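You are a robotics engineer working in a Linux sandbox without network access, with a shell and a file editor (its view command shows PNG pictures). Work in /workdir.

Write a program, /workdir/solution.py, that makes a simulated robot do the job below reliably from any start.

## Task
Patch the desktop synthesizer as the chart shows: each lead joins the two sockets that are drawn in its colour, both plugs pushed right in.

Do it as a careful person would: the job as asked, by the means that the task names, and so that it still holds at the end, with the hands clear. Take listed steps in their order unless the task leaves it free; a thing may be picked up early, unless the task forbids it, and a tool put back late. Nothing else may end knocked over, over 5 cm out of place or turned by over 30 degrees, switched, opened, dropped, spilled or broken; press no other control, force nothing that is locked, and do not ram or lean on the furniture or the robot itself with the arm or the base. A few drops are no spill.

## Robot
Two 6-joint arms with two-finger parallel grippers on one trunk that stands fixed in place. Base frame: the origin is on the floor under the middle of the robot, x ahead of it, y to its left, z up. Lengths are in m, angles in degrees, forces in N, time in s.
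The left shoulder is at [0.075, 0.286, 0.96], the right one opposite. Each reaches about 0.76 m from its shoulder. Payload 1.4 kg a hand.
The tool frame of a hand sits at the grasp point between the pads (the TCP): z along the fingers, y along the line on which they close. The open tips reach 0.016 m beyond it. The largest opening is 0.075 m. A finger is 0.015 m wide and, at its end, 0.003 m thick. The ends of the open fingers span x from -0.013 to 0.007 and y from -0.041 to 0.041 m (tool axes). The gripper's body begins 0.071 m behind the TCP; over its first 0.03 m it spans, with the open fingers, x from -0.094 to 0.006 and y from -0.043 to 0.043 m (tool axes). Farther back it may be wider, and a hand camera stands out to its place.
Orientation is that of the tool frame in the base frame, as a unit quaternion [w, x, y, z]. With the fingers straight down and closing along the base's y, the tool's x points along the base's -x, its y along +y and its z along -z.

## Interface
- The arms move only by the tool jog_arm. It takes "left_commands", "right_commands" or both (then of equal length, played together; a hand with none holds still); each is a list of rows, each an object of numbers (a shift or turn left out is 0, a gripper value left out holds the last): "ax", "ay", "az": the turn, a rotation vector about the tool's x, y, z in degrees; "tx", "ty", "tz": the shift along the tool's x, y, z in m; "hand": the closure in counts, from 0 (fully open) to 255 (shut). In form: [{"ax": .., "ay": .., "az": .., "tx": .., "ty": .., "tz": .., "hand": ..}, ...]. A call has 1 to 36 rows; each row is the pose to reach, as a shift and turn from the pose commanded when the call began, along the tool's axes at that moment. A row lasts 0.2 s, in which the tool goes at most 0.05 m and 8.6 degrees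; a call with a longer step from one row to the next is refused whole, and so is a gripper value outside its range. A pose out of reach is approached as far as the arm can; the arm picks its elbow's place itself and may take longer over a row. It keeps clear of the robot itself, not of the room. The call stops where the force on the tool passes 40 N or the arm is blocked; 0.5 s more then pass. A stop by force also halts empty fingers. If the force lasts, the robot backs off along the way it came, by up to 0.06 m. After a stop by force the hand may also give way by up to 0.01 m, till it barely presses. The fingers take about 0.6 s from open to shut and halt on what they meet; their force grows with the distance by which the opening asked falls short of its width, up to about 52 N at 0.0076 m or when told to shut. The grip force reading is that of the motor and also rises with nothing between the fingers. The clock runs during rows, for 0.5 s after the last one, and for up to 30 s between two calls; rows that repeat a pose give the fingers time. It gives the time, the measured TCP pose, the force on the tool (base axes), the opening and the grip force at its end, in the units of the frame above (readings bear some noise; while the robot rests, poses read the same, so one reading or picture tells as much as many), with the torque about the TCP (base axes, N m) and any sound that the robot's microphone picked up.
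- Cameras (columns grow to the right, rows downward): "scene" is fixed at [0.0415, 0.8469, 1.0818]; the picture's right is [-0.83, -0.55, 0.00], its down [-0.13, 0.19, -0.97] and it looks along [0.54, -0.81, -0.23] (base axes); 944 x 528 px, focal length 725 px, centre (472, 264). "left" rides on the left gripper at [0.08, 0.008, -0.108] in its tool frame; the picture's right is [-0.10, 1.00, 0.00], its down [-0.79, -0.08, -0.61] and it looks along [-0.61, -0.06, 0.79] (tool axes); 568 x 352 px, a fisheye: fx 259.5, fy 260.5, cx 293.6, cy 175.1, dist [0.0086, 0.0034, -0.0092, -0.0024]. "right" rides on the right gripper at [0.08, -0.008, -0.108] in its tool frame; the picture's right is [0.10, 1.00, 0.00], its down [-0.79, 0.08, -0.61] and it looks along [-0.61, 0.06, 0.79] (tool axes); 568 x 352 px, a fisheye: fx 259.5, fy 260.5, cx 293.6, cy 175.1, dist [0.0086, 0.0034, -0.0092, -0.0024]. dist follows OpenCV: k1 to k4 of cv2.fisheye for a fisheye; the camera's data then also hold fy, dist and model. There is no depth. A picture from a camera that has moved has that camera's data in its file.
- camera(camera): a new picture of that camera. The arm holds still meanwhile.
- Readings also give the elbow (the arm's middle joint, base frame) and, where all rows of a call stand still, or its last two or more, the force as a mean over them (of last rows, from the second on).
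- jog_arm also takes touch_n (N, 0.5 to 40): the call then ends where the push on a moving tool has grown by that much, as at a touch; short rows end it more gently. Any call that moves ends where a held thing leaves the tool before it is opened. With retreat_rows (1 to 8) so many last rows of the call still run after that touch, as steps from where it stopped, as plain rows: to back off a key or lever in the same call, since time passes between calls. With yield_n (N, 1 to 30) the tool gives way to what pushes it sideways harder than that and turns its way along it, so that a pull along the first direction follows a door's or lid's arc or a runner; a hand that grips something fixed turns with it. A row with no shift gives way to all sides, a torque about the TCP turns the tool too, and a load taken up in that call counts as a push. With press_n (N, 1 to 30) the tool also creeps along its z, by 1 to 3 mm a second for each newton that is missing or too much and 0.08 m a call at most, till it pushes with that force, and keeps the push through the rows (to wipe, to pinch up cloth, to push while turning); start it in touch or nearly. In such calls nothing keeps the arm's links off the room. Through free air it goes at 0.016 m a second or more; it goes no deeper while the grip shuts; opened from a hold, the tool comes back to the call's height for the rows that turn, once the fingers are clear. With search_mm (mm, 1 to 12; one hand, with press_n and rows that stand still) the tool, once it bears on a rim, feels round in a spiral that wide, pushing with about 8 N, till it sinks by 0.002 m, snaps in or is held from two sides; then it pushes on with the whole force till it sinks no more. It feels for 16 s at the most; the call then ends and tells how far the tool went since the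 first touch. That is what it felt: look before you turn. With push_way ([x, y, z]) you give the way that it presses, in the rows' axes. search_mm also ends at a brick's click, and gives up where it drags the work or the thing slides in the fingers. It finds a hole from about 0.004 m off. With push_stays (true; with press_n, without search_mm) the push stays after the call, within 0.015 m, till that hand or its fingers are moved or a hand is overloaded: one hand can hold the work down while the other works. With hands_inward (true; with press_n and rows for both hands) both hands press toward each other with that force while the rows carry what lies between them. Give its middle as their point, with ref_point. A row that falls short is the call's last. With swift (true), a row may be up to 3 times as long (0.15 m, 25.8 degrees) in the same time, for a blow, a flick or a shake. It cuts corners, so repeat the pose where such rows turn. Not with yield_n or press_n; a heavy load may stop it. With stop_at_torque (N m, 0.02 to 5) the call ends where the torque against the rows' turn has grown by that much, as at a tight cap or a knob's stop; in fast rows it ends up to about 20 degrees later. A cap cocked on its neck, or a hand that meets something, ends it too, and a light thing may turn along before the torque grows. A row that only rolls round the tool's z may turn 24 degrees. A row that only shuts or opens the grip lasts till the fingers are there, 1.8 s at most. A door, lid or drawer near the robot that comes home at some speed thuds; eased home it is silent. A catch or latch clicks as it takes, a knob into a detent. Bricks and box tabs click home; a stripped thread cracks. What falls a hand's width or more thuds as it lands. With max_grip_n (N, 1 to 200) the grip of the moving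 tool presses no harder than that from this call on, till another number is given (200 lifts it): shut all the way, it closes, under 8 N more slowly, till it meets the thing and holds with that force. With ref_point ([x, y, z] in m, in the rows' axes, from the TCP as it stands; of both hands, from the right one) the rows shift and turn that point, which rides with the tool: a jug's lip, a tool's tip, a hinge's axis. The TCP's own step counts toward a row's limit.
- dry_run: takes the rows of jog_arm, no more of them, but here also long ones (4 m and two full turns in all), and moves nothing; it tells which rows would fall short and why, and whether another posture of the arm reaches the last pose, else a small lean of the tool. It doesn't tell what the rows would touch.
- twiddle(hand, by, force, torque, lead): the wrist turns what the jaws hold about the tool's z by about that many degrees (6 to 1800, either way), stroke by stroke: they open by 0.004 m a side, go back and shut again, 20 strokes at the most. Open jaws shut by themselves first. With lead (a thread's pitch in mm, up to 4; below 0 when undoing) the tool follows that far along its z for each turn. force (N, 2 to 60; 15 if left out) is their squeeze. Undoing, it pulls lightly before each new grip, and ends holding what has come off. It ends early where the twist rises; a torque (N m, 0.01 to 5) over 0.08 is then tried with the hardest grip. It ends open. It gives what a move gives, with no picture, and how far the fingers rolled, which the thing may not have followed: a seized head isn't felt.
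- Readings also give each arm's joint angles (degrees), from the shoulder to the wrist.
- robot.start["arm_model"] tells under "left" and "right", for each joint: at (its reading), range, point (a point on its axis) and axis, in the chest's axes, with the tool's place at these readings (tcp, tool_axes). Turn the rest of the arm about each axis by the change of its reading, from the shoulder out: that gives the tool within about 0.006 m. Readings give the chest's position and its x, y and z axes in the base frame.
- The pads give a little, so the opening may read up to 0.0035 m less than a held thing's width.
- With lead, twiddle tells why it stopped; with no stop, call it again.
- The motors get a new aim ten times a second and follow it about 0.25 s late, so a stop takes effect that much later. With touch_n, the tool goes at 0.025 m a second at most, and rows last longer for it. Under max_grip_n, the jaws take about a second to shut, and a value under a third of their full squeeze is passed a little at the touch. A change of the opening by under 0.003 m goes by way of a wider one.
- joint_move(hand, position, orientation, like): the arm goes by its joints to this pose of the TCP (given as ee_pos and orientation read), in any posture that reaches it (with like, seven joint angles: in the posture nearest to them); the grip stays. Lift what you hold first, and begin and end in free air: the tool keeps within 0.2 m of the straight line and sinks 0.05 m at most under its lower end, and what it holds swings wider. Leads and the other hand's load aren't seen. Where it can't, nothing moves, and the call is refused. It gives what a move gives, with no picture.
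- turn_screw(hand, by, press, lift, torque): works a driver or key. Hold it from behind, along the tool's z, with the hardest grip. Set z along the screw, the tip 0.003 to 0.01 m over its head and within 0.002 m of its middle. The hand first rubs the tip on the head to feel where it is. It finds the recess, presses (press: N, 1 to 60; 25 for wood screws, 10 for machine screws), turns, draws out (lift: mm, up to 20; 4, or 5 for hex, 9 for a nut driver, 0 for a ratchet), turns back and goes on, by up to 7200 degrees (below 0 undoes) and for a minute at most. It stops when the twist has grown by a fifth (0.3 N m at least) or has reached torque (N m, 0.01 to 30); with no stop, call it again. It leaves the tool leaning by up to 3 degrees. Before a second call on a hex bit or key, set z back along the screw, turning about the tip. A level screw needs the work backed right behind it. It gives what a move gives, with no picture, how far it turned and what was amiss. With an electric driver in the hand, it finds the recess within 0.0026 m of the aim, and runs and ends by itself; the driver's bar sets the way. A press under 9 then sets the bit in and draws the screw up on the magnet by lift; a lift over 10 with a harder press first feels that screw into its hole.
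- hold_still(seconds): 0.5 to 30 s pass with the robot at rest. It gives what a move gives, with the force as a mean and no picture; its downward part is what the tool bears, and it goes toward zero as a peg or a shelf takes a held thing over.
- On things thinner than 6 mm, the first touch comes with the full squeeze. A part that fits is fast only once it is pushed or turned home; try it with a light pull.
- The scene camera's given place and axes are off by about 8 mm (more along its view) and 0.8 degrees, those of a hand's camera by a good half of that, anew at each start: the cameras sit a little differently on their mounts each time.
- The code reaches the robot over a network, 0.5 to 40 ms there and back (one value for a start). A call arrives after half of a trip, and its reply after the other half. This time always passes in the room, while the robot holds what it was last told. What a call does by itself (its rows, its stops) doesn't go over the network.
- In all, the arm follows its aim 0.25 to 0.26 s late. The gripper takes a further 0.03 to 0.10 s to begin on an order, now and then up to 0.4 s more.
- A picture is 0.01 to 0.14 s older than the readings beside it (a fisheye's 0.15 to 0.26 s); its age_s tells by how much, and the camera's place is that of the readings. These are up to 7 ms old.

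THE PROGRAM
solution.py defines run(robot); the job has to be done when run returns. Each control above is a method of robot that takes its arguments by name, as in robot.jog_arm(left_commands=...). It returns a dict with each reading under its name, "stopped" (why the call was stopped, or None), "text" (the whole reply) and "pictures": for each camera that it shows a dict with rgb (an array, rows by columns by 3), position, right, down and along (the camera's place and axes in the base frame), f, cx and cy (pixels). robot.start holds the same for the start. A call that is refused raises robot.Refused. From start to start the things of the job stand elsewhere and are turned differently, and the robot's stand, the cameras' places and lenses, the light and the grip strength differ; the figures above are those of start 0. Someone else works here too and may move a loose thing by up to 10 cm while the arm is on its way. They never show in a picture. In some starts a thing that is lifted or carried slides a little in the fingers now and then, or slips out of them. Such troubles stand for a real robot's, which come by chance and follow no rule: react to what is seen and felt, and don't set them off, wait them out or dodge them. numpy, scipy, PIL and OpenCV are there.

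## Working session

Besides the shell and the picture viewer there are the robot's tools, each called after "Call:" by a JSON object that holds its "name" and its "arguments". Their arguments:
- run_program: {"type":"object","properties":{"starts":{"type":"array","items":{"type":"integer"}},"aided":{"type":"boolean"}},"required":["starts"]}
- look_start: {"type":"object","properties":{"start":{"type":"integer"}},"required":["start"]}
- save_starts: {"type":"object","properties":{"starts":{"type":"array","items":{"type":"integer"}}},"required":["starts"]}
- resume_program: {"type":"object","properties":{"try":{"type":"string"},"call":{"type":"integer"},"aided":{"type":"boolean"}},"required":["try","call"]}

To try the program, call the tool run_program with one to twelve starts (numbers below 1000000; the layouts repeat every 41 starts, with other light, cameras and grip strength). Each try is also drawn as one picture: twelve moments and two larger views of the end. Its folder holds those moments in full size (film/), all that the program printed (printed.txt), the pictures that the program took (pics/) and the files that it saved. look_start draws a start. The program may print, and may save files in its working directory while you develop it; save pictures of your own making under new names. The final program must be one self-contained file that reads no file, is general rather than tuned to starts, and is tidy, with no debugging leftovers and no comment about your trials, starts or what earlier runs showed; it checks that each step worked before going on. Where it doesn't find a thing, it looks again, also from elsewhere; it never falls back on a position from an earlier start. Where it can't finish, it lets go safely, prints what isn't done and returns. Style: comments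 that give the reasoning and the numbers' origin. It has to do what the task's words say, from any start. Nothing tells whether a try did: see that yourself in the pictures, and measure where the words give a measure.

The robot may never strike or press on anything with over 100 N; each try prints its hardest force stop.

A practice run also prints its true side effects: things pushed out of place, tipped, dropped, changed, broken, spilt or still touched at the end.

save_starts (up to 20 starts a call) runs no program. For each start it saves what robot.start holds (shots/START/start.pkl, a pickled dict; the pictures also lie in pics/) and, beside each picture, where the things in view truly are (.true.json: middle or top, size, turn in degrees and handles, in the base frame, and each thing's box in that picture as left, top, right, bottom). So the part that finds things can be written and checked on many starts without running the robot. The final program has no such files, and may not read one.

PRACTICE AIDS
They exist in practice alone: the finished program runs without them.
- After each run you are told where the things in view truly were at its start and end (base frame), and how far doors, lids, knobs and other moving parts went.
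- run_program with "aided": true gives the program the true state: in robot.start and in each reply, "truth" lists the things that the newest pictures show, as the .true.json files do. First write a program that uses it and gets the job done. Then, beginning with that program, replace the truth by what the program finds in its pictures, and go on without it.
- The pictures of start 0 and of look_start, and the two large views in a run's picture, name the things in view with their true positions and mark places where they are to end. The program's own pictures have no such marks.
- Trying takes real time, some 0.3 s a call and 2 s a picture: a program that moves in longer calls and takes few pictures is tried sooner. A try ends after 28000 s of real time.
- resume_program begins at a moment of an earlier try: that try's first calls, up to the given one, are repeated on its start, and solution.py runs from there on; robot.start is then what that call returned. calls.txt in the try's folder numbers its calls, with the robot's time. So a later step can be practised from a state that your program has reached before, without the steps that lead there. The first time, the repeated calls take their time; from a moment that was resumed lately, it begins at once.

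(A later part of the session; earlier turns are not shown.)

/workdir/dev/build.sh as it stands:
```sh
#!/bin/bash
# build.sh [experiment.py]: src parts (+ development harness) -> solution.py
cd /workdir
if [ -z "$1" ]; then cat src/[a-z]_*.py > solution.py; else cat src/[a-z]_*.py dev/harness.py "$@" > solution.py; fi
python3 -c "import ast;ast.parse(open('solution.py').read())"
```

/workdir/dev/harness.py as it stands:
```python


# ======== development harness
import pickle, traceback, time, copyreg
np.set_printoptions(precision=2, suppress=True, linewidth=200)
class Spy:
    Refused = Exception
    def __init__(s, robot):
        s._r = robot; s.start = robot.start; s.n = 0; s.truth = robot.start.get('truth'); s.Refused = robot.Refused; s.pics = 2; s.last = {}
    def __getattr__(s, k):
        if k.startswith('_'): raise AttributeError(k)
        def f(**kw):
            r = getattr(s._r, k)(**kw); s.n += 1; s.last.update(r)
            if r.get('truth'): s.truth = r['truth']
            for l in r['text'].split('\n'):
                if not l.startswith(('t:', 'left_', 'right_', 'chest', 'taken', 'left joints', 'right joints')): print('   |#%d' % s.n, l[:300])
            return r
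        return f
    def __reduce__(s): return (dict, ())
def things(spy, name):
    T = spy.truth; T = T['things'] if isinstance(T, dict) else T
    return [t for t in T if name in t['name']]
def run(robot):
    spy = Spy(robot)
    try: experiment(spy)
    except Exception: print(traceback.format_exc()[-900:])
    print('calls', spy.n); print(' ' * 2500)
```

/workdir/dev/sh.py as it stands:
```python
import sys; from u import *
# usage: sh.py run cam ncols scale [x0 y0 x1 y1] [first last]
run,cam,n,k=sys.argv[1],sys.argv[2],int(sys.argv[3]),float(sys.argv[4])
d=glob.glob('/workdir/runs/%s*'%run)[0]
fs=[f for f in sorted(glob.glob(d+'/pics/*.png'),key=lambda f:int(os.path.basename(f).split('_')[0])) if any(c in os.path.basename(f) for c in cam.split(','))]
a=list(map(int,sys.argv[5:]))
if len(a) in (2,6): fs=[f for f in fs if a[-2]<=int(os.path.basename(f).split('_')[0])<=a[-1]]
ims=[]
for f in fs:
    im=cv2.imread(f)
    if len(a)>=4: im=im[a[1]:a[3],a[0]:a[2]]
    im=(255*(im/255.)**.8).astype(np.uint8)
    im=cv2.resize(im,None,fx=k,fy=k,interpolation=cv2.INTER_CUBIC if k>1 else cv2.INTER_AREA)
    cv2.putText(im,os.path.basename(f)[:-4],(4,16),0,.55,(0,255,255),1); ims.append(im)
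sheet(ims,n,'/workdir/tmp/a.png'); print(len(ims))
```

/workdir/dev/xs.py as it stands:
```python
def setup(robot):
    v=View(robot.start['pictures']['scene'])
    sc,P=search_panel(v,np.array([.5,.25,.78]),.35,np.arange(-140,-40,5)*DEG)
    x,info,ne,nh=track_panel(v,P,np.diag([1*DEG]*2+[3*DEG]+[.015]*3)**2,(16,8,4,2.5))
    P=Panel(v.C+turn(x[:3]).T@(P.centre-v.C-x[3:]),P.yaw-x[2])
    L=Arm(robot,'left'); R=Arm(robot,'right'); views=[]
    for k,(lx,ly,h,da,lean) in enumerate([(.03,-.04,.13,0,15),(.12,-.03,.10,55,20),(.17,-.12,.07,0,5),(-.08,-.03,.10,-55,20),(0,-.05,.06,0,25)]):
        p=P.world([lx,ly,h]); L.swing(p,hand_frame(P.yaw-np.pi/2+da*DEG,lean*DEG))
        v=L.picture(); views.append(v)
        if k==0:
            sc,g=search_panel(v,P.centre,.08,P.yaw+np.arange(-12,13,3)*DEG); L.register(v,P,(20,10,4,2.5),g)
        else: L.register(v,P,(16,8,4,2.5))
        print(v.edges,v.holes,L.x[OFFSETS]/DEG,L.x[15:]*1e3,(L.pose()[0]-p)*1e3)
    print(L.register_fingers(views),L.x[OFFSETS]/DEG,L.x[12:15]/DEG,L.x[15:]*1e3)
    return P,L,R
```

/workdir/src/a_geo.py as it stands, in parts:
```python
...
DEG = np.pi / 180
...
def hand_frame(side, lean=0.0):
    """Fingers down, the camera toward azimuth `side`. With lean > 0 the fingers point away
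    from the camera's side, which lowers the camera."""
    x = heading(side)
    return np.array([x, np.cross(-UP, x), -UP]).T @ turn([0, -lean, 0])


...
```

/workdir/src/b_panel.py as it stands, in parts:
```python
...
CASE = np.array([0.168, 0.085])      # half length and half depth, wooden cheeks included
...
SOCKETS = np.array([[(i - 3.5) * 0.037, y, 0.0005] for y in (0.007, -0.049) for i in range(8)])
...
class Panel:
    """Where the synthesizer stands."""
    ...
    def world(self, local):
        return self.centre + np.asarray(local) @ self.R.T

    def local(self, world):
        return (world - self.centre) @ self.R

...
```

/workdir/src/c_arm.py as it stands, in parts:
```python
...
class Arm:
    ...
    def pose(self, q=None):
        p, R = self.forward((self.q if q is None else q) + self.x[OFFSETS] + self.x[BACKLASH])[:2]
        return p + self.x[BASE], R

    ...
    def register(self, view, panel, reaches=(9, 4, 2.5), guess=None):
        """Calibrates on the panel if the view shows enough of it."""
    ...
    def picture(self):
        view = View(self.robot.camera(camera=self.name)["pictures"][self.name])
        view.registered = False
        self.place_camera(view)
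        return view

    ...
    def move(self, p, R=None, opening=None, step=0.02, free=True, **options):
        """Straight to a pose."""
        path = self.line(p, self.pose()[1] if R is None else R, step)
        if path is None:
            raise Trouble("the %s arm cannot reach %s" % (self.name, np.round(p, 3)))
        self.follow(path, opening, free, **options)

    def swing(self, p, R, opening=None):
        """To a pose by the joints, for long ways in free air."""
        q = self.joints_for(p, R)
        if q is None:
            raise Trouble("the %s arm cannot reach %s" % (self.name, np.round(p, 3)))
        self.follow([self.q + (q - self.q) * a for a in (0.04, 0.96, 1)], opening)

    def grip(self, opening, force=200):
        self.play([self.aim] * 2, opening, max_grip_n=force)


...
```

Call:
{"name": "run_program", "arguments": {"starts": [0], "aided": true}}

```text
start 0: the program ran to its end; ended at 46 s after 44 calls; force stops 0; side effects: pat red a is still touched; pat red lead is still touched; picture: runs/011_start0/film.png
truly, at the start (base frame, m): red patch lead middle [0.496, -0.104, 0.743]; red patch plug middle [0.345, -0.013, 0.745], turned -125.0 degrees; red patch plug middle [0.665, -0.151, 0.745], turned 89.0 degrees; blue patch lead middle [0.485, -0.085, 0.745]; blue patch plug middle [0.321, -0.154, 0.745], turned 115.0 degrees; blue patch plug middle [0.655, -0.034, 0.745], turned 106.0 degrees; green patch lead middle [0.49, -0.198, 0.743]; green patch plug middle [0.312, -0.195, 0.745], turned -86.0 degrees; green patch plug middle [0.668, -0.2, 0.745], turned 92.0 degrees; yellow patch lead middle [0.495, -0.235, 0.743]; yellow patch plug middle [0.317, -0.235, 0.745], turned -84.0 degrees;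 yellow patch plug middle [0.673, -0.235, 0.745], turned 95.0 degrees; purple patch lead middle [0.495, -0.26, 0.743]; purple patch plug middle [0.317, -0.26, 0.745], turned -84.0 degrees; purple patch plug middle [0.673, -0.26, 0.745], turned 95.0 degrees; desktop synthesizer middle [0.49, 0.303, 0.767], turned -86.0 degrees
truly, at the end (base frame, m): red patch lead middle [0.572, 0.109, 0.802]; red patch plug middle [0.51, 0.212, 0.822], turned 4.0 degrees; red patch plug middle [0.585, -0.051, 0.746], turned 169.0 degrees; blue patch lead middle [0.485, -0.068, 0.747]; blue patch plug middle [0.328, -0.15, 0.745], turned 117.0 degrees; blue patch plug middle [0.653, -0.022, 0.746], turned 91.0 degrees; green patch lead middle [0.49, -0.198, 0.743]; green patch plug middle [0.312, -0.195, 0.745], turned -86.0 degrees; green patch plug middle [0.668, -0.2, 0.745], turned 92.0 degrees; yellow patch lead middle [0.495, -0.235, 0.743]; yellow patch plug middle [0.317, -0.235, 0.745], turned -84.0 degrees; yellow patch plug middle [0.673, -0.235, 0.745], turned 95.0 degrees; purple patch lead middle [0.495, -0.26, 0.743]; purple patch plug middle [0.317, -0.26, 0.745], turned -84.0 degrees; purple patch plug middle [0.673, -0.26, 0.745], turned 95.0 degrees; desktop synthesizer middle [0.49, 0.303, 0.767], turned -86.0 degrees
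```

```bash
cd /workdir && cat runs/011*/printed.txt | tail -n +7 | cut -c1-250
```

```text
13  in tool [ 0.9 -1.4 32.8] tilt 90 lean -7.4 local [ 308.8 -160.7  -12.4] [ 1.1 -0.7  1.7] 0.0303 0.1
15  in tool [-0.8  0.4 14.3] tilt 90 lean -7.6 local [ 307.4 -164.9  -30.5] [ 2.6 -1.6  2.8] 0.0303 0.1
17 pressed in tool [-0.7  0.6 13.9] tilt 90 lean -7.6 local [ 307.6 -165.   -30.9] [-0.1  0.9  3.7] 0.0303 0.1
19  in tool [-0.5  5.  12.5] tilt 90 lean -7.7 local [ 308.8 -165.8  -31.3] [-1.3  0.3  3.7] 0.0109 5.9
21  in tool [-0.9  3.2 13.7] tilt 91 lean -9.2 local [ 304.3 -166.5    2.9] [-0.7  1.1 -0.8] 0.0109 6.4
24  in tool [ 4.3  2.9 11.7] tilt 58 lean 24.8 local [201.9 -50.7  -5.9] [0.  0.3 1.6] 0.0109 6.1
26 0.022 in tool [ 4.4  3.1 12.2] tilt 57 lean 25.9 local [195.5 -51.4  -8.3] [ 4.6 -2.5 -2.1] 0.0109 6.9
28 0.016 in tool [ 3.3  3.  12.6] tilt 54 lean 26.6 local [193.2 -52.4  -4.4] [ 4.1 -3.8 -1.2] 0.0109 6.1
30 0.01 in tool [ 1.4  2.8 13.9] tilt 47 lean 27.3 local [189.8 -52.1  -1. ] [ 2.9 -3.2 -1.3] 0.0109 4.6
32 0.004 in tool [ 1.   2.1 14.9] tilt 34 lean 27.2 local [184.1 -50.9   1.7] [ 2.4 -3.4 -1.4] 0.0109 4.3
34 -0.002 in tool [-0.9  2.1 17.3] tilt 22 lean 27.3 local [177.3 -50.6   3.9] [ 3.1 -4.4 -0.9] 0.0109 4.1
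36 -0.006 in tool [-1.6  1.9 17.3] tilt 22 lean 27.5 local [176.6 -50.5   4.6] [ 3.5 -5.6 -2.4] 0.0109 4.4
38  in tool [-1.6  2.3 17.4] tilt 21 lean 27.9 local [176.5 -50.9   4.6] [ 4.6 -5.9 -1.1] 0.01 51.9
41  in tool [ 1.7  3.7 16.9] tilt 25 lean 24.7 local [186.3 -51.6  67.8] [-0.8 -0.1 -2. ] 0.01 51.8
43  in tool [-1.9  0.4 16.7] tilt 25 lean 24.1 local [92.6 11.7 49. ] [-4.3  0.4  0.1] 0.01 51.9
calls 44
                                                                                                                                                                                                                                                          
```

```bash
cd /workdir/dev && python3 sh.py 011 left 4 1.3 170 60 420 300 15 44
```

```text
13
```

View /workdir/tmp/a.png

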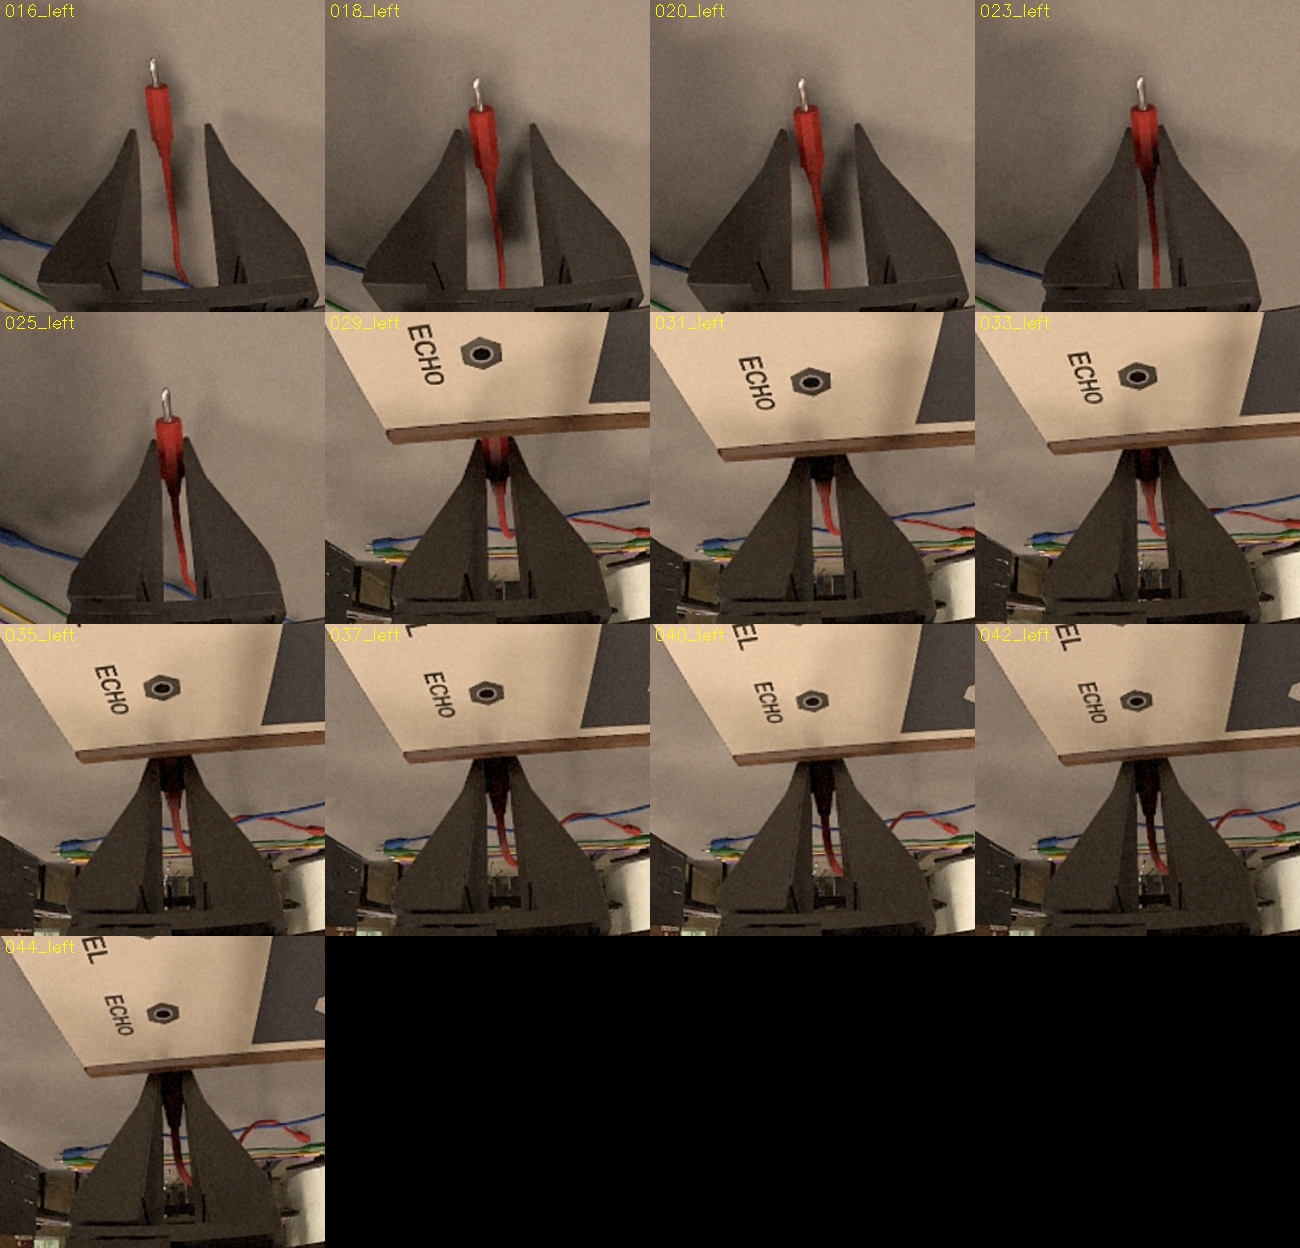

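```bash
cd /workdir && ls runs/011_start0/pics | grep scene; ls runs/011_start0/film; python3 -c "
import cv2,glob,numpy as np
a=cv2.imread(sorted(glob.glob('runs/011_start0/pics/*scene.png'))[-1])
a=(255*(a/255.)**.55).astype(np.uint8)
cv2.imwrite('tmp/a.png',cv2.resize(a[100:430,300:760],None,fx=2.2,fy=2.2,interpolation=cv2.INTER_CUBIC))"
```

```text
000_scene.json
000_scene.png
051_scene.json
051_scene.png
00_0s.png
01_6s.png
02_13s.png
03_13s.png
04_19s.png
05_26s.png
06_32s.png
07_37s.png
08_46s.png
09_46s.png
10_46s.png
11_46s.png
```

View /workdir/tmp/a.png

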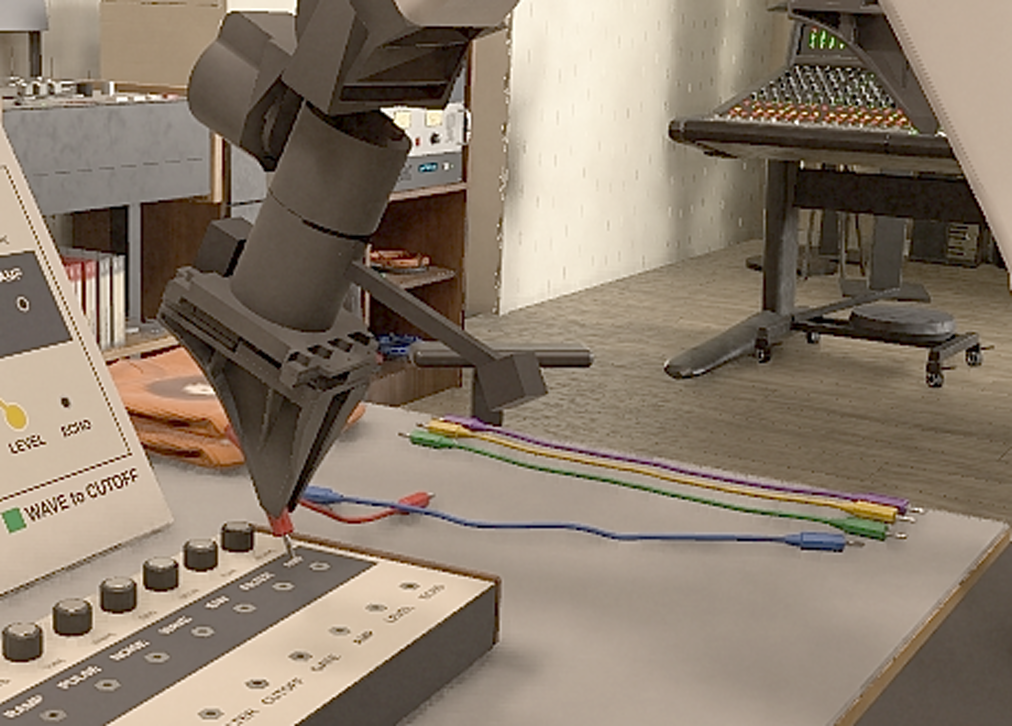

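```bash
cd /workdir && cat > dev/x3.py <<'EOF'
def experiment(robot):
    sy=things(robot,'synth')[0]; TP=Panel([*sy['centre'][:2],.78],sy['yaw']*DEG)
    P,L,R=setup(robot)
    W=lambda c:P.world(TP.local(np.array(c)))
    def tr(tag=''):
        v=L.picture(); L.register(v,P); p,Rm=L.pose(); out=None
        for t in things(robot,'red patch plug'):
            if np.linalg.norm(W(t['centre'])-p)<.05:
                out=t
                print(robot.n,tag,'in tool',((W(t['centre'])-p)@Rm*1e3).round(1),'tilt',t['tilt'],t['yaw'],'lean %.1f'%(np.arcsin(-Rm[2,0])/DEG),'G local',(P.local(p+Rm@G)*1e3).round(1),v.edges,v.holes,L.force,L.opening,robot.last['left_finger_force'])
        return out
    c=W([.3466,-.0142,.7455]); Rm=hand_frame(142*DEG,-8*DEG); G=np.array([.002,0,.0095])
    L.swing(c+[0,0,.07],Rm,.03); L.move(c+[0,0,.03],Rm); tr()
    L.move(c-Rm@G-[0,0,.002],Rm,free=False); tr()
    L.grip(0,3); tr()
    L.move(c+[0,0,.06],Rm); tr()
    G=np.array([0,0,.011])
    Rm=hand_frame(P.yaw-np.pi/2,25*DEG)
    def at(y,z): L.move(P.world([.09,-CASE[1]+y,z])-Rm@G,Rm,free=False)
    at(-.03,.06); at(-.017,.012); tr()
    for y,z in [(-.017,0),(-.016,-.006),(-.013,-.011),(-.009,-.015),(-.005,-.017),(-.001,-.018),(.003,-.018)]:
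        at(y,z); tr(str((y,z)))
    L.grip(0); tr()
    at(-.02,-.01); at(-.02,.06); t=tr()
    L.move(P.world(SOCKETS[6]+[0,0,.06]),hand_frame(P.yaw-np.pi/2,(25+t['tilt'])*DEG)); tr(); robot.camera(camera='scene')
    pickle.dump((P.__dict__,{k:v for k,v in L.__dict__.items() if k!='robot'}),open('state.pkl','wb'))
EOF
dev/build.sh dev/xs.py dev/x3.py
```

```text
(no output)
```

Call:
{"name": "run_program", "arguments": {"starts": [0], "aided": true}}

```text
start 0: the program ran to its end; ended at 46 s after 44 calls; force stops 0; side effects: pat red a is still touched; picture: runs/012_start0/film.png
truly, at the start (base frame, m): red patch lead middle [0.496, -0.104, 0.743]; red patch plug middle [0.345, -0.013, 0.745], turned -125.0 degrees; red patch plug middle [0.665, -0.151, 0.745], turned 89.0 degrees; blue patch lead middle [0.485, -0.085, 0.745]; blue patch plug middle [0.321, -0.154, 0.745], turned 115.0 degrees; blue patch plug middle [0.655, -0.034, 0.745], turned 106.0 degrees; green patch lead middle [0.49, -0.198, 0.743]; green patch plug middle [0.312, -0.195, 0.745], turned -86.0 degrees; green patch plug middle [0.668, -0.2, 0.745], turned 92.0 degrees; yellow patch lead middle [0.495, -0.235, 0.743]; yellow patch plug middle [0.317, -0.235, 0.745], turned -84.0 degrees; yellow patch plug middle [0.673, -0.235, 0.745], turned 95.0 degrees; purple patch lead middle [0.495, -0.26, 0.743]; purple patch plug middle [0.317, -0.26, 0.745], turned -84.0 degrees; purple patch plug middle [0.673, -0.26, 0.745], turned 95.0 degrees; desktop synthesizer middle [0.49, 0.303, 0.767], turned -86.0 degrees
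truly, at the end (base frame, m): red patch lead middle [0.545, 0.11, 0.818]; red patch plug middle [0.513, 0.213, 0.829], turned 4.0 degrees; red patch plug middle [0.542, -0.038, 0.746], turned -3.0 degrees; blue patch lead middle [0.472, -0.05, 0.746]; blue patch plug middle [0.329, -0.15, 0.745], turned 131.0 degrees; blue patch plug middle [0.639, -0.011, 0.746], turned 88.0 degrees; green patch lead middle [0.49, -0.198, 0.743]; green patch plug middle [0.312, -0.195, 0.745], turned -86.0 degrees; green patch plug middle [0.668, -0.2, 0.745], turned 92.0 degrees; yellow patch lead middle [0.495, -0.235, 0.743]; yellow patch plug middle [0.317, -0.235, 0.745], turned -84.0 degrees; yellow patch plug middle [0.673, -0.235, 0.745], turned 95.0 degrees; purple patch lead middle [0.495, -0.26, 0.743]; purple patch plug middle [0.317, -0.26, 0.745], turned -84.0 degrees; purple patch plug middle [0.673, -0.26, 0.745], turned 95.0 degrees; desktop synthesizer middle [0.49, 0.303, 0.767], turned -86.0 degrees
```

```bash
cd /workdir && cat runs/012*/printed.txt | tail -n +7 | cut -c1-250;  cd dev; python3 sh.py 012 left 6 .85 170 60 420 300 15 60
```

```text
13  in tool [-0.2 -0.7 31. ] tilt 90 -125.0 lean -7.6 G local [ 305.  -165.8  -13.4] 10 0 [ 0.7 -0.4  1.4] 0.0303 0.1
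15  in tool [ 3.3  0.4 14.7] tilt 90 -125.0 lean -7.9 G local [ 306.7 -165.5  -30. ] 0 0 [-3.7  4.5  3.2] 0.0303 0.1
17  in tool [ 4.9  3.  13.7] tilt 90 -33.0 lean -7.9 G local [ 309.7 -166.2  -30.2] 0 0 [ 3.3 -4.1  4.4] 0.0107 6.2
19  in tool [ 3.   2.8 15.5] tilt 90 57.0 lean -8.6 G local [ 302.4 -167.8   10.8] 26 1 [ 0.3 -1.  -2.1] 0.0107 7.0
22  in tool [ 6.2 -0.8 12.4] tilt 56 4.0 lean 25.4 G local [  90.1 -100.6   14.9] 99 7 [-0.4 -0.1  1.6] 0.0107 5.8
24 (-0.017, 0) in tool [ 6.2 -0.7 11.8] tilt 57 4.0 lean 25.2 G local [  90.  -101.3    3.3] 92 6 [0.9 0.  1. ] 0.0107 6.3
26 (-0.016, -0.006) in tool [ 6.9 -0.6 11.7] tilt 57 4.0 lean 25.1 G local [  90.2 -100.7   -3.4] 86 3 [0.6 0.5 1.1] 0.0107 6.3
28 (-0.013, -0.011) in tool [ 6.4 -1.1 12.5] tilt 53 4.0 lean 24.8 G local [ 89.8 -99.4  -5. ] 86 7 [-4.3 -0.3  2.9] 0.0109 4.7
30 (-0.009, -0.015) in tool [ 5.4 -0.4 14. ] tilt 38 5.0 lean 24.1 G local [ 88.6 -98.8 -14.1] 73 2 [-6.1  1.9  3.9] 0.0109 3.7
32 (-0.005, -0.017) in tool [ 6.2 -0.7 13.2] tilt 39 4.0 lean 23.7 G local [ 88.3 -98.7 -14.5] 77 1 [-6.5  0.2  6.3] 0.0109 4.0
34 (-0.001, -0.018) in tool [ 5.7 -0.9 13.8] tilt 39 4.0 lean 22.9 G local [ 88.1 -99.3 -14.2] 74 3 [-9.1 -0.2  8.2] 0.0109 4.1
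36 (0.003, -0.018) in tool [ 5.7 -1.  14. ] tilt 40 4.0 lean 22.0 G local [ 88.1 -99.3 -14.1] 77 3 [-10.   -1.1   8.9] 0.0109 4.3
38  in tool [ 5.7 -1.3 14.1] tilt 40 4.0 lean 21.8 G local [ 87.7 -99.3 -14. ] 75 5 [-9.9  0.3  8.8] 0.01 51.5
41  in tool [ 5.9 -0.8 14.3] tilt 37 4.0 lean 25.2 G local [  88.9 -104.6   59.5] 109 14 [ 0.4 -0.2 -2.8] 0.01 52.3
43  in tool [ 5.1  0.2 15. ] tilt 1 4.0 lean 61.6 G local [91.5 15.6 55.4] 75 7 [ 0.3 -0.2  1.9] 0.01 51.7
calls 44
                                                                                                                                                                                                                                                          
15
```

View /workdir/tmp/a.png

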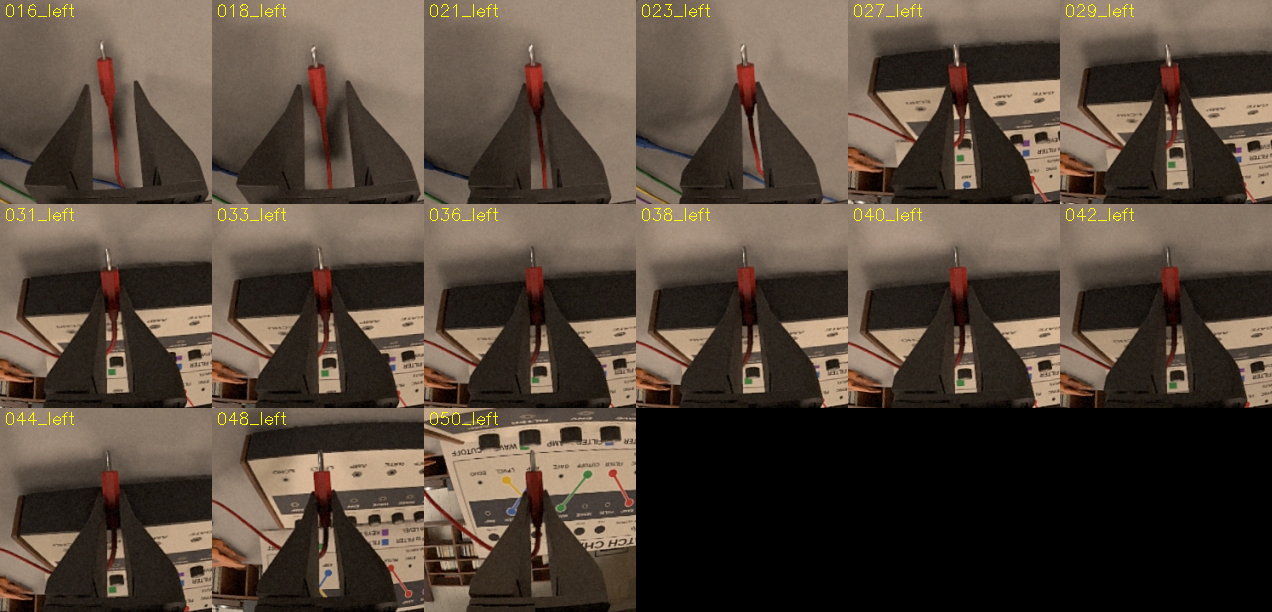

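```bash
cd /workdir && cat > dev/x4.py <<'EOF'
def experiment(robot):
    sy=things(robot,'synth')[0]; TP=Panel([*sy['centre'][:2],.78],sy['yaw']*DEG)
    P,L,R=setup(robot)
    W=lambda c:P.world(TP.local(np.array(c)))
    def tr(tag=''):
        v=L.picture(); L.register(v,P); p,Rm=L.pose(); out=None
        for t in things(robot,'red patch plug'):
            if np.linalg.norm(W(t['centre'])-p)<.05:
                out=t
                print(robot.n,tag,'in tool',((W(t['centre'])-p)@Rm*1e3).round(1),'tilt',t['tilt'],t['yaw'],'lean %.1f'%(np.arcsin(-Rm[2,0])/DEG),'G local',(P.local(p+Rm@G)*1e3).round(1),v.edges,v.holes,L.force,L.opening,robot.last['left_finger_force'])
        return out
    c=W([.3466,-.0142,.7455]); Rm=hand_frame(142*DEG,-5*DEG); G=np.array([-.001,0,.0095])
    L.swing(c+[0,0,.07],Rm,.03); L.move(c+[0,0,.03],Rm); tr()
    L.move(c-Rm@G-[0,0,.005],Rm,free=False); tr()
    L.grip(0,3); tr()
    L.move(c+[0,0,.06],Rm); tr()
    G=np.array([0,0,.012])
    def at(d,z,lean):
        Rm=hand_frame(P.yaw+np.pi,lean*DEG); L.move(P.world([CASE[0]+d,-.05,z])-Rm@G,Rm,free=False)
    at(.04,.04,30); tr(); at(.032,-.008,30); tr()
    for a in [(.02,-.007,30),(.012,-.003,28),(.005,0,24),(.001,.001,18),(-.001,.002,12),(-.001,.002,7)]:
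        at(*a); tr(str(a))
    L.grip(0); tr()
    at(.02,.005,7); at(.02,.08,7); t=tr()
    L.move(P.world(SOCKETS[6]+[0,0,.06]),hand_frame(P.yaw-np.pi/2,(7+t['tilt'])*DEG)); tr(); robot.camera(camera='scene')
    pickle.dump((P.__dict__,{k:v for k,v in L.__dict__.items() if k!='robot'}),open('state.pkl','wb'))
EOF
dev/build.sh dev/xs.py dev/x4.py
```

```text
(no output)
```

Call:
{"name": "run_program", "arguments": {"starts": [0], "aided": true}}

```text
start 0: the program ran to its end; ended at 44 s after 40 calls; force stops 0; side effects: pat red a is still touched; picture: runs/013_start0/film.png
truly, at the start (base frame, m): red patch lead middle [0.496, -0.104, 0.743]; red patch plug middle [0.345, -0.013, 0.745], turned -125.0 degrees; red patch plug middle [0.665, -0.151, 0.745], turned 89.0 degrees; blue patch lead middle [0.485, -0.085, 0.745]; blue patch plug middle [0.321, -0.154, 0.745], turned 115.0 degrees; blue patch plug middle [0.655, -0.034, 0.745], turned 106.0 degrees; green patch lead middle [0.49, -0.198, 0.743]; green patch plug middle [0.312, -0.195, 0.745], turned -86.0 degrees; green patch plug middle [0.668, -0.2, 0.745], turned 92.0 degrees; yellow patch lead middle [0.495, -0.235, 0.743]; yellow patch plug middle [0.317, -0.235, 0.745], turned -84.0 degrees; yellow patch plug middle [0.673, -0.235, 0.745], turned 95.0 degrees; purple patch lead middle [0.495, -0.26, 0.743]; purple patch plug middle [0.317, -0.26, 0.745], turned -84.0 degrees; purple patch plug middle [0.673, -0.26, 0.745], turned 95.0 degrees; desktop synthesizer middle [0.49, 0.303, 0.767], turned -86.0 degrees
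truly, at the end (base frame, m): red patch lead middle [0.516, -0.025, 0.788]; red patch plug middle [0.455, 0.113, 0.852], turned -90.0 degrees; red patch plug middle [0.628, -0.144, 0.746], turned 49.0 degrees; blue patch lead middle [0.486, -0.082, 0.752]; blue patch plug middle [0.324, -0.153, 0.745], turned 114.0 degrees; blue patch plug middle [0.655, -0.033, 0.746], turned 102.0 degrees; green patch lead middle [0.49, -0.198, 0.743]; green patch plug middle [0.312, -0.195, 0.745], turned -86.0 degrees; green patch plug middle [0.668, -0.2, 0.745], turned 92.0 degrees; yellow patch lead middle [0.495, -0.235, 0.743]; yellow patch plug middle [0.317, -0.235, 0.745], turned -84.0 degrees; yellow patch plug middle [0.673, -0.235, 0.745], turned 95.0 degrees; purple patch lead middle [0.495, -0.26, 0.743]; purple patch plug middle [0.317, -0.26, 0.745], turned -84.0 degrees; purple patch plug middle [0.673, -0.26, 0.745], turned 95.0 degrees; desktop synthesizer middle [0.49, 0.303, 0.767], turned -86.0 degrees
```

```bash
cd /workdir && cat runs/013*/printed.txt | tail -n +7 | cut -c1-250;  cd dev; python3 sh.py 013 left 6 .85 170 60 420 300 15 60
```

```text
13  in tool [ 1.5  0.1 32.7] tilt 90 -125.0 lean -4.5 G local [ 308.1 -163.6  -12.1] 14 0 [ 0.9 -0.7  1.8] 0.0303 0.1
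15  in tool [ 3.   1.2 13.7] tilt 90 -125.0 lean -4.5 G local [ 309.  -164.3  -31.1] 0 0 [ 2.1 -1.7  5.6] 0.0303 0.1
17  in tool [ 3.3  3.2 13.5] tilt 90 -125.0 lean -4.4 G local [ 310.6 -165.4  -31.3] 0 0 [ 2.6 -3.8  5.8] 0.0158 2.1
19  in tool [-2.3  2.4 19.7] tilt 90 -75.0 lean -5.1 G local [ 304.8 -165.5   12.3] 26 2 [-0.1 -0.7 -1.8] 0.01 17.3
21  in tool [ 2.   2.7 17.8] tilt 59 -87.0 lean 29.3 G local [206.1 -50.2  39.1] 26 0 [-4.3  1.4 -0.9] 0.01 17.4
23  in tool [ 1.7  3.5 17.5] tilt 58 -86.0 lean 29.7 G local [199.  -48.6  -3.4] 34 0 [-1.1 -0.4  1.5] 0.01 17.7
25 (0.02, -0.007, 30) in tool [ 2.4  2.8 17.5] tilt 58 -87.0 lean 30.3 G local [189.5 -49.2  -6. ] 38 0 [ 3.  -1.4 -1.8] 0.01 16.6
27 (0.012, -0.003, 28) in tool [ 0.8  2.6 18. ] tilt 58 -87.0 lean 29.9 G local [187.9 -49.   -0.5] 35 1 [ 0.5 -3.6 -2.9] 0.01 17.2
29 (0.005, 0, 24) in tool [ 0.3  2.2 17.8] tilt 61 -87.0 lean 26.7 G local [188.8 -49.6   4.3] 35 1 [-2.  -1.1 -1.1] 0.01 17.5
31 (0.001, 0.001, 18) in tool [-0.6  2.4 17.4] tilt 66 -88.0 lean 21.8 G local [189.6 -48.9   6.8] 33 0 [-3.7 -2.2  1.2] 0.01 17.5
33 (-0.001, 0.002, 12) in tool [ 0.1  3.7 17.8] tilt 71 -88.0 lean 16.7 G local [190.6 -49.2   6.6] 32 0 [-3.5 -1.4 -1.1] 0.01 17.1
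35 (-0.001, 0.002, 7) in tool [-0.5  3.7 17.9] tilt 75 -87.0 lean 11.9 G local [191.5 -49.3   6.7] 31 1 [-3.2 -2.3  0.7] 0.01 17.4
37  in tool [-0.7  3.6 17.2] tilt 76 -86.0 lean 11.6 G local [191.5 -49.2   6.9] 31 1 [-2.3 -0.9  0.6] 0.0099 49.7
40  in tool [ 1.5  2.3 18.1] tilt 81 -90.0 lean 6.9 G local [187.8 -50.5  78.2] 30 2 [ 0.4  0.2 -2.4] 0.0099 50.2
Traceback (most recent call last):
  File "solution.py", line 537, in run
    try: experiment(spy)
         ~~~~~~~~~~^^^^^
  File "solution.py", line 579, in experiment
    L.move(P.world(SOCKETS[6]+[0,0,.06]),hand_frame(P.yaw-np.pi/2,(7+t['tilt'])*DEG)); tr(); robot.camera(camera='scene')
    ~~~~~~^^^^^^^^^^^^^^^^^^^^^^^^^^^^^^^^^^^^^^^^^^^^^^^^^^^^^^^^^^^^^^^^^^^^^^^^^^^
  File "solution.py", line 485, in move
    raise Trouble("the %s arm cannot reach %s" % (self.name, np.round(p, 3)))
<run_path>.Trouble: the left arm cannot reach [0.52 0.21 0.84]

calls 40
                                                                                                                                                                                                                                                          
14
```

View /workdir/tmp/a.png

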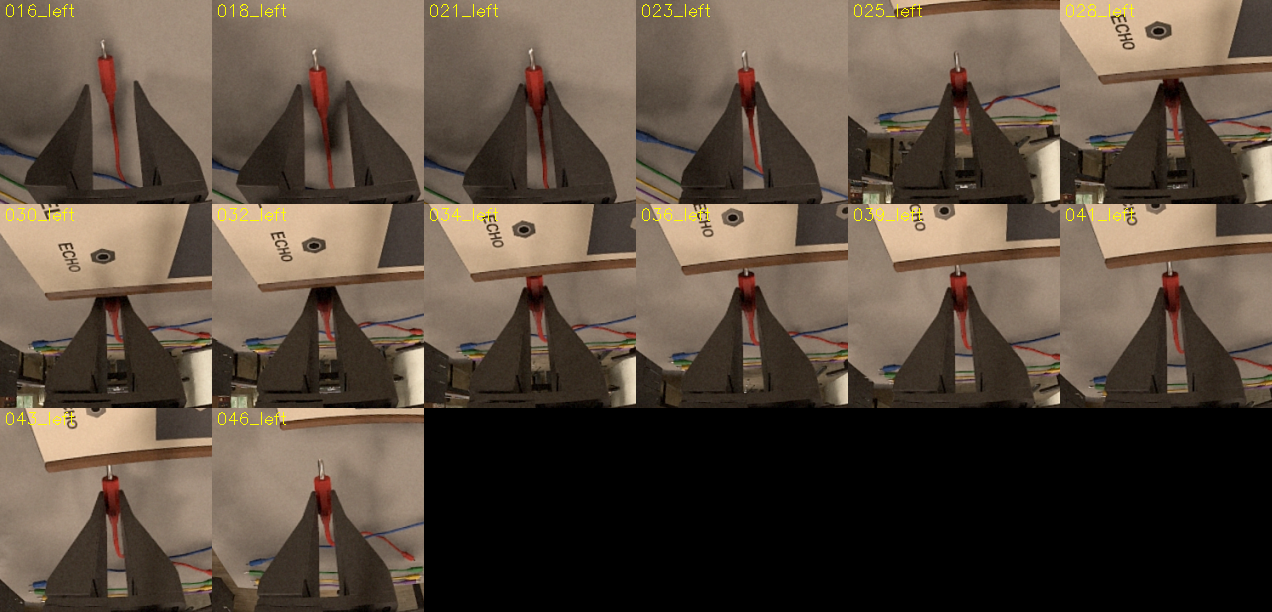

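```bash
cd /workdir && head -30 runs/013*/calls.txt | cut -c1-150 | tail -16; cat > dev/x5.py <<'EOF'
def experiment(robot):
    def g(h,n=3,**k):
        r=robot.jog_arm(left_commands=[{'hand':h}]*n,**k); print(h,'%.1f'%(75*(1-h/255)),k,r['t'],r['left_opening'],r['left_finger_force'])
    g(255,max_grip_n=200)
    g(255,max_grip_n=10);g(255)
    g(255,max_grip_n=200)
    g(255,max_grip_n=3);g(255);g(255,10)
    g(255,max_grip_n=200)
    g(255,max_grip_n=1);g(255);g(255,10)
    g(255,max_grip_n=200)
    for h in (230,225,222,221,220,219,218,217):
        g(h);g(h);g(255)
    robot.camera(camera='left')
EOF
dev/build.sh dev/x5.py
```

```text
15 21.8 s camera
16 27.5 s jog_arm
17 27.5 s camera
18 29.3 s jog_arm
19 29.3 s camera
20 32.3 s jog_arm
21 32.3 s camera
22 33.8 s jog_arm
23 33.8 s camera
24 34.8 s jog_arm
25 34.8 s camera
26 35.7 s jog_arm
27 35.7 s camera
28 36.7 s jog_arm
29 36.7 s camera
30 37.8 s jog_arm
```

Call:
{"name": "resume_program", "arguments": {"try": "013_start0", "call": 23, "aided": true}}

```text
start 0: the program ran to its end; ended at 79 s after 37 calls; force stops 0; side effects: none; picture: runs/014_start0/film.png
truly, at the start (base frame, m): red patch lead middle [0.496, -0.104, 0.743]; red patch plug middle [0.345, -0.013, 0.745], turned -125.0 degrees; red patch plug middle [0.665, -0.151, 0.745], turned 89.0 degrees; blue patch lead middle [0.485, -0.085, 0.745]; blue patch plug middle [0.321, -0.154, 0.745], turned 115.0 degrees; blue patch plug middle [0.655, -0.034, 0.745], turned 106.0 degrees; green patch lead middle [0.49, -0.198, 0.743]; green patch plug middle [0.312, -0.195, 0.745], turned -86.0 degrees; green patch plug middle [0.668, -0.2, 0.745], turned 92.0 degrees; yellow patch lead middle [0.495, -0.235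, 0.743]; yellow patch plug middle [0.317, -0.235, 0.745], turned -84.0 degrees; yellow patch plug middle [0.673, -0.235, 0.745], turned 95.0 degrees; purple patch lead middle [0.495, -0.26, 0.743]; purple patch plug middle [0.317, -0.26, 0.745], turned -84.0 degrees; purple patch plug middle [0.673, -0.26, 0.745], turned 95.0 degrees; desktop synthesizer middle [0.49, 0.303, 0.767], turned -86.0 degrees
truly, at the end (base frame, m): red patch lead middle [0.512, -0.045, 0.743]; red patch plug middle [0.44, 0.105, 0.746], turned -10.0 degrees; red patch plug middle [0.649, -0.153, 0.745], turned 60.0 degrees; blue patch lead middle [0.487, -0.089, 0.746]; blue patch plug middle [0.321, -0.154, 0.745], turned 113.0 degrees; blue patch plug middle [0.656, -0.034, 0.745], turned 107.0 degrees; green patch lead middle [0.49, -0.198, 0.743]; green patch plug middle [0.312, -0.195, 0.745], turned -86.0 degrees; green patch plug middle [0.668, -0.2, 0.745], turned 92.0 degrees; yellow patch lead middle [0.495, -0.235, 0.743]; yellow patch plug middle [0.317, -0.235, 0.745], turned -84.0 degrees; yellow patch plug middle [0.673, -0.235, 0.745], turned 95.0 degrees; purple patch lead middle [0.495, -0.26, 0.743]; purple patch plug middle [0.317, -0.26, 0.745], turned -84.0 degrees; purple patch plug middle [0.673, -0.26, 0.745], turned 95.0 degrees; desktop synthesizer middle [0.49, 0.303, 0.767], turned -86.0 degrees
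```

```bash
cd /workdir && cat runs/014*/printed.txt | cut -c1-150
```

```text
255 0.0 {'max_grip_n': 200} 34.9 0.0099 50.3
255 0.0 {'max_grip_n': 10} 36.1 0.0102 13.1
255 0.0 {} 37.2 0.0102 12.0
255 0.0 {'max_grip_n': 200} 38.3 0.0099 52.3
255 0.0 {'max_grip_n': 3} 39.4 0.0105 6.6
255 0.0 {} 40.5 0.0105 6.5
255 0.0 {} 43.0 0.0105 6.7
255 0.0 {'max_grip_n': 200} 44.1 0.0099 51.8
255 0.0 {'max_grip_n': 1} 45.3 0.0105 5.3
255 0.0 {} 46.4 0.0105 4.7
255 0.0 {} 48.9 0.0105 5.1
255 0.0 {'max_grip_n': 200} 50.0 0.0099 51.1
230 7.4 {} 51.1 0.01 18.3
230 7.4 {} 52.2 0.01 16.7
255 0.0 {} 53.6 0.0099 51.7
225 8.8 {} 54.7 0.0104 8.9
225 8.8 {} 55.8 0.0104 9.1
255 0.0 {} 57.1 0.0099 52.0
222 9.7 {} 58.2 0.0092 0.1
222 9.7 {} 59.4 0.0092 0.1
255 0.0 {} 60.7 0.0 37.9
221 10.0 {} 62.0 0.01 0.1
221 10.0 {} 63.1 0.01 0.1
255 0.0 {} 64.4 0.0 39.9
220 10.3 {} 65.7 0.01 0.0
220 10.3 {} 66.8 0.01 0.0
255 0.0 {} 68.2 0.0 40.4
219 10.6 {} 69.5 0.0111 0.0
219 10.6 {} 70.6 0.0111 0.1
255 0.0 {} 71.9 0.0 39.9
218 10.9 {} 73.4 0.0111 0.1
218 10.9 {} 74.5 0.0111 0.1
255 0.0 {} 75.9 0.0 40.3
217 11.2 {} 77.2 0.0111 0.1
217 11.2 {} 78.3 0.0111 0.0
255 0.0 {} 79.4 0.0 40.1
calls 37
                                                                                                                                                      
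```

```bash
cd /workdir && python3 - <<'EOF'
s=open('dev/x4.py').read()
s=s.replace("L.grip(0,3); tr()","L.grip(0); tr()").replace("at(.032,-.008,30); tr()","at(.032,-.008,30); L.grip(0,1); tr()")
s=s.replace("[(.02,-.007,30),(.012,-.003,28),(.005,0,24),(.001,.001,18),(-.001,.002,12),(-.001,.002,7)]","[(.02,-.008,30),(.012,-.007,30),(.004,-.005,28),(-.003,-.003,24),(-.008,-.001,18),(-.01,0,12),(-.01,0,7)]")
s=s.replace("(7+t['tilt'])*DEG","min(50,7+t['tilt'])*DEG")
open('dev/x4.py','w').write(s)
EOF
dev/build.sh dev/xs.py dev/x4.py
```

```text
(no output)
```

Call:
{"name": "run_program", "arguments": {"starts": [0], "aided": true}}

```text
start 0: the program ran to its end; ended at 51 s after 46 calls; force stops 0; side effects: pat red a is still touched; pat red lead is still touched; picture: runs/015_start0/film.png
truly, at the start (base frame, m): red patch lead middle [0.496, -0.104, 0.743]; red patch plug middle [0.345, -0.013, 0.745], turned -125.0 degrees; red patch plug middle [0.665, -0.151, 0.745], turned 89.0 degrees; blue patch lead middle [0.485, -0.085, 0.745]; blue patch plug middle [0.321, -0.154, 0.745], turned 115.0 degrees; blue patch plug middle [0.655, -0.034, 0.745], turned 106.0 degrees; green patch lead middle [0.49, -0.198, 0.743]; green patch plug middle [0.312, -0.195, 0.745], turned -86.0 degrees; green patch plug middle [0.668, -0.2, 0.745], turned 92.0 degrees; yellow patch lead middle [0.495, -0.235, 0.743]; yellow patch plug middle [0.317, -0.235, 0.745], turned -84.0 degrees; yellow patch plug middle [0.673, -0.235, 0.745], turned 95.0 degrees; purple patch lead middle [0.495, -0.26, 0.743]; purple patch plug middle [0.317, -0.26, 0.745], turned -84.0 degrees; purple patch plug middle [0.673, -0.26, 0.745], turned 95.0 degrees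; desktop synthesizer middle [0.49, 0.303, 0.767], turned -86.0 degrees
truly, at the end (base frame, m): red patch lead middle [0.564, 0.115, 0.816]; red patch plug middle [0.517, 0.211, 0.825], turned 3.0 degrees; red patch plug middle [0.576, -0.041, 0.747], turned 95.0 degrees; blue patch lead middle [0.483, -0.058, 0.748]; blue patch plug middle [0.331, -0.148, 0.745], turned 123.0 degrees; blue patch plug middle [0.65, -0.017, 0.747], turned 86.0 degrees; green patch lead middle [0.49, -0.198, 0.743]; green patch plug middle [0.312, -0.195, 0.745], turned -86.0 degrees; green patch plug middle [0.668, -0.2, 0.745], turned 92.0 degrees; yellow patch lead middle [0.495, -0.235, 0.743]; yellow patch plug middle [0.317, -0.235, 0.745], turned -84.0 degrees; yellow patch plug middle [0.673, -0.235, 0.745], turned 95.0 degrees; purple patch lead middle [0.495, -0.26, 0.743]; purple patch plug middle [0.317, -0.26, 0.745], turned -84.0 degrees; purple patch plug middle [0.673, -0.26, 0.745], turned 95.0 degrees; desktop synthesizer middle [0.49, 0.303, 0.767], turned -86.0 degrees
```

```bash
cd /workdir && cat runs/015*/printed.txt | tail -n +7 | cut -c1-250
```

```text
13  in tool [ 2.7 -1.3 32.5] tilt 90 -125.0 lean -4.6 G local [ 307.9 -161.8  -12.4] 16 0 [ 1.  -0.6  1.7] 0.0303 0.1
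15  in tool [ 0.9  0.2 13.4] tilt 90 -125.0 lean -4.8 G local [ 306.8 -165.2  -31.3] 0 0 [ 3.1 -2.   6.5] 0.0301 0.1
17  in tool [ 1.   4.4 12.1] tilt 91 109.0 lean -4.7 G local [ 309.  -166.9  -31.5] 0 0 [ 2.3 -3.   6.4] 0.01 51.9
19  in tool [-0.   3.4 13.5] tilt 92 100.0 lean -5.9 G local [ 302.7 -166.6   10.9] 26 2 [-0.3 -0.3 -1.8] 0.01 52.7
21  in tool [ 4.5  3.  10.9] tilt 57 -84.0 lean 29.6 G local [205.8 -48.2  37.2] 27 1 [ 1.9 -1.3 -1.2] 0.01 52.1
24  in tool [4.7 3.7 9.6] tilt 57 -84.0 lean 30.0 G local [197.5 -49.2  -8.7] 35 1 [-1.8  0.9  0.9] 0.0109 4.5
26 (0.02, -0.008, 30) in tool [ 4.3  2.1 11. ] tilt 55 -85.0 lean 31.6 G local [193.3 -49.5  -6.6] 36 0 [ 2.7 -3.  -2.4] 0.0109 5.1
28 (0.012, -0.007, 30) in tool [ 2.6  1.9 12.5] tilt 51 -86.0 lean 32.0 G local [191.  -49.3  -5.2] 36 1 [ 3.8 -3.5 -1.4] 0.0109 4.9
30 (0.004, -0.005, 28) in tool [ 1.3  2.  13.8] tilt 43 -87.0 lean 30.8 G local [186.3 -49.1  -1.8] 37 0 [-2.  -3.3 -0.7] 0.0109 4.8
32 (-0.003, -0.003, 24) in tool [-2.   2.8 16.9] tilt 26 -87.0 lean 26.3 G local [176.3 -48.5  -0.5] 38 1 [-0.9 -1.3 -0.4] 0.0109 4.5
34 (-0.008, -0.001, 18) in tool [-3.5  1.6 17.4] tilt 24 -87.0 lean 20.9 G local [175.  -48.2   1.8] 38 3 [-3.4 -1.5  1.1] 0.0109 4.5
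36 (-0.01, 0, 12) in tool [-3.7  2.  18.4] tilt 23 -86.0 lean 15.3 G local [173.9 -48.6   3.1] 37 3 [-2.9 -0.9  0. ] 0.0109 3.9
38 (-0.01, 0, 7) in tool [-4.4  2.3 19. ] tilt 24 -86.0 lean 10.1 G local [173.6 -48.9   3.1] 36 1 [-3.5 -0.2 -0.1] 0.0109 4.4
40  in tool [-5.2  2.1 19.2] tilt 24 -86.0 lean 9.8 G local [173.8 -48.8   3.2] 36 2 [-1.8 -0.3  0.1] 0.0099 52.1
43  in tool [-2.1  3.6 19.9] tilt 28 -86.0 lean 6.7 G local [187.2 -50.9  78.6] 31 2 [ 0.8  0.2 -1. ] 0.0099 51.5
45  in tool [-5.4 -0.1 18.9] tilt 0 3.0 lean 34.4 G local [93.5 12.2 47.6] 87 12 [ 2.8 -0.9 -0.7] 0.0099 51.5
calls 46
                                                                                                                                                                                                                                                          
```

```bash
cd /workdir && python3 - <<'EOF'
s=open('dev/x4.py').read()
s=s.replace("at(.04,.04,30); tr(); at(.032,-.008,30)","at(.04,.04,22); tr(); at(.034,-.02,22)")
s=s.replace("[(.02,-.008,30),(.012,-.007,30),(.004,-.005,28),(-.003,-.003,24),(-.008,-.001,18),(-.01,0,12),(-.01,0,7)]","[(.02,-.018,22),(.013,-.010,22),(.007,-.001,22),(.002,.007,22),(-.001,.013,22),(-.003,.019,22),(-.003,.026,22),(-.003,.034,22)]")
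s=s.replace("at(.02,.005,7); at(.02,.08,7)","at(.0,.06,22)").replace("min(50,7+t['tilt'])","min(50,22+t['tilt'])")
open('dev/x4.py','w').write(s)
EOF
dev/build.sh dev/xs.py dev/x4.py
```

```text
(no output)
```

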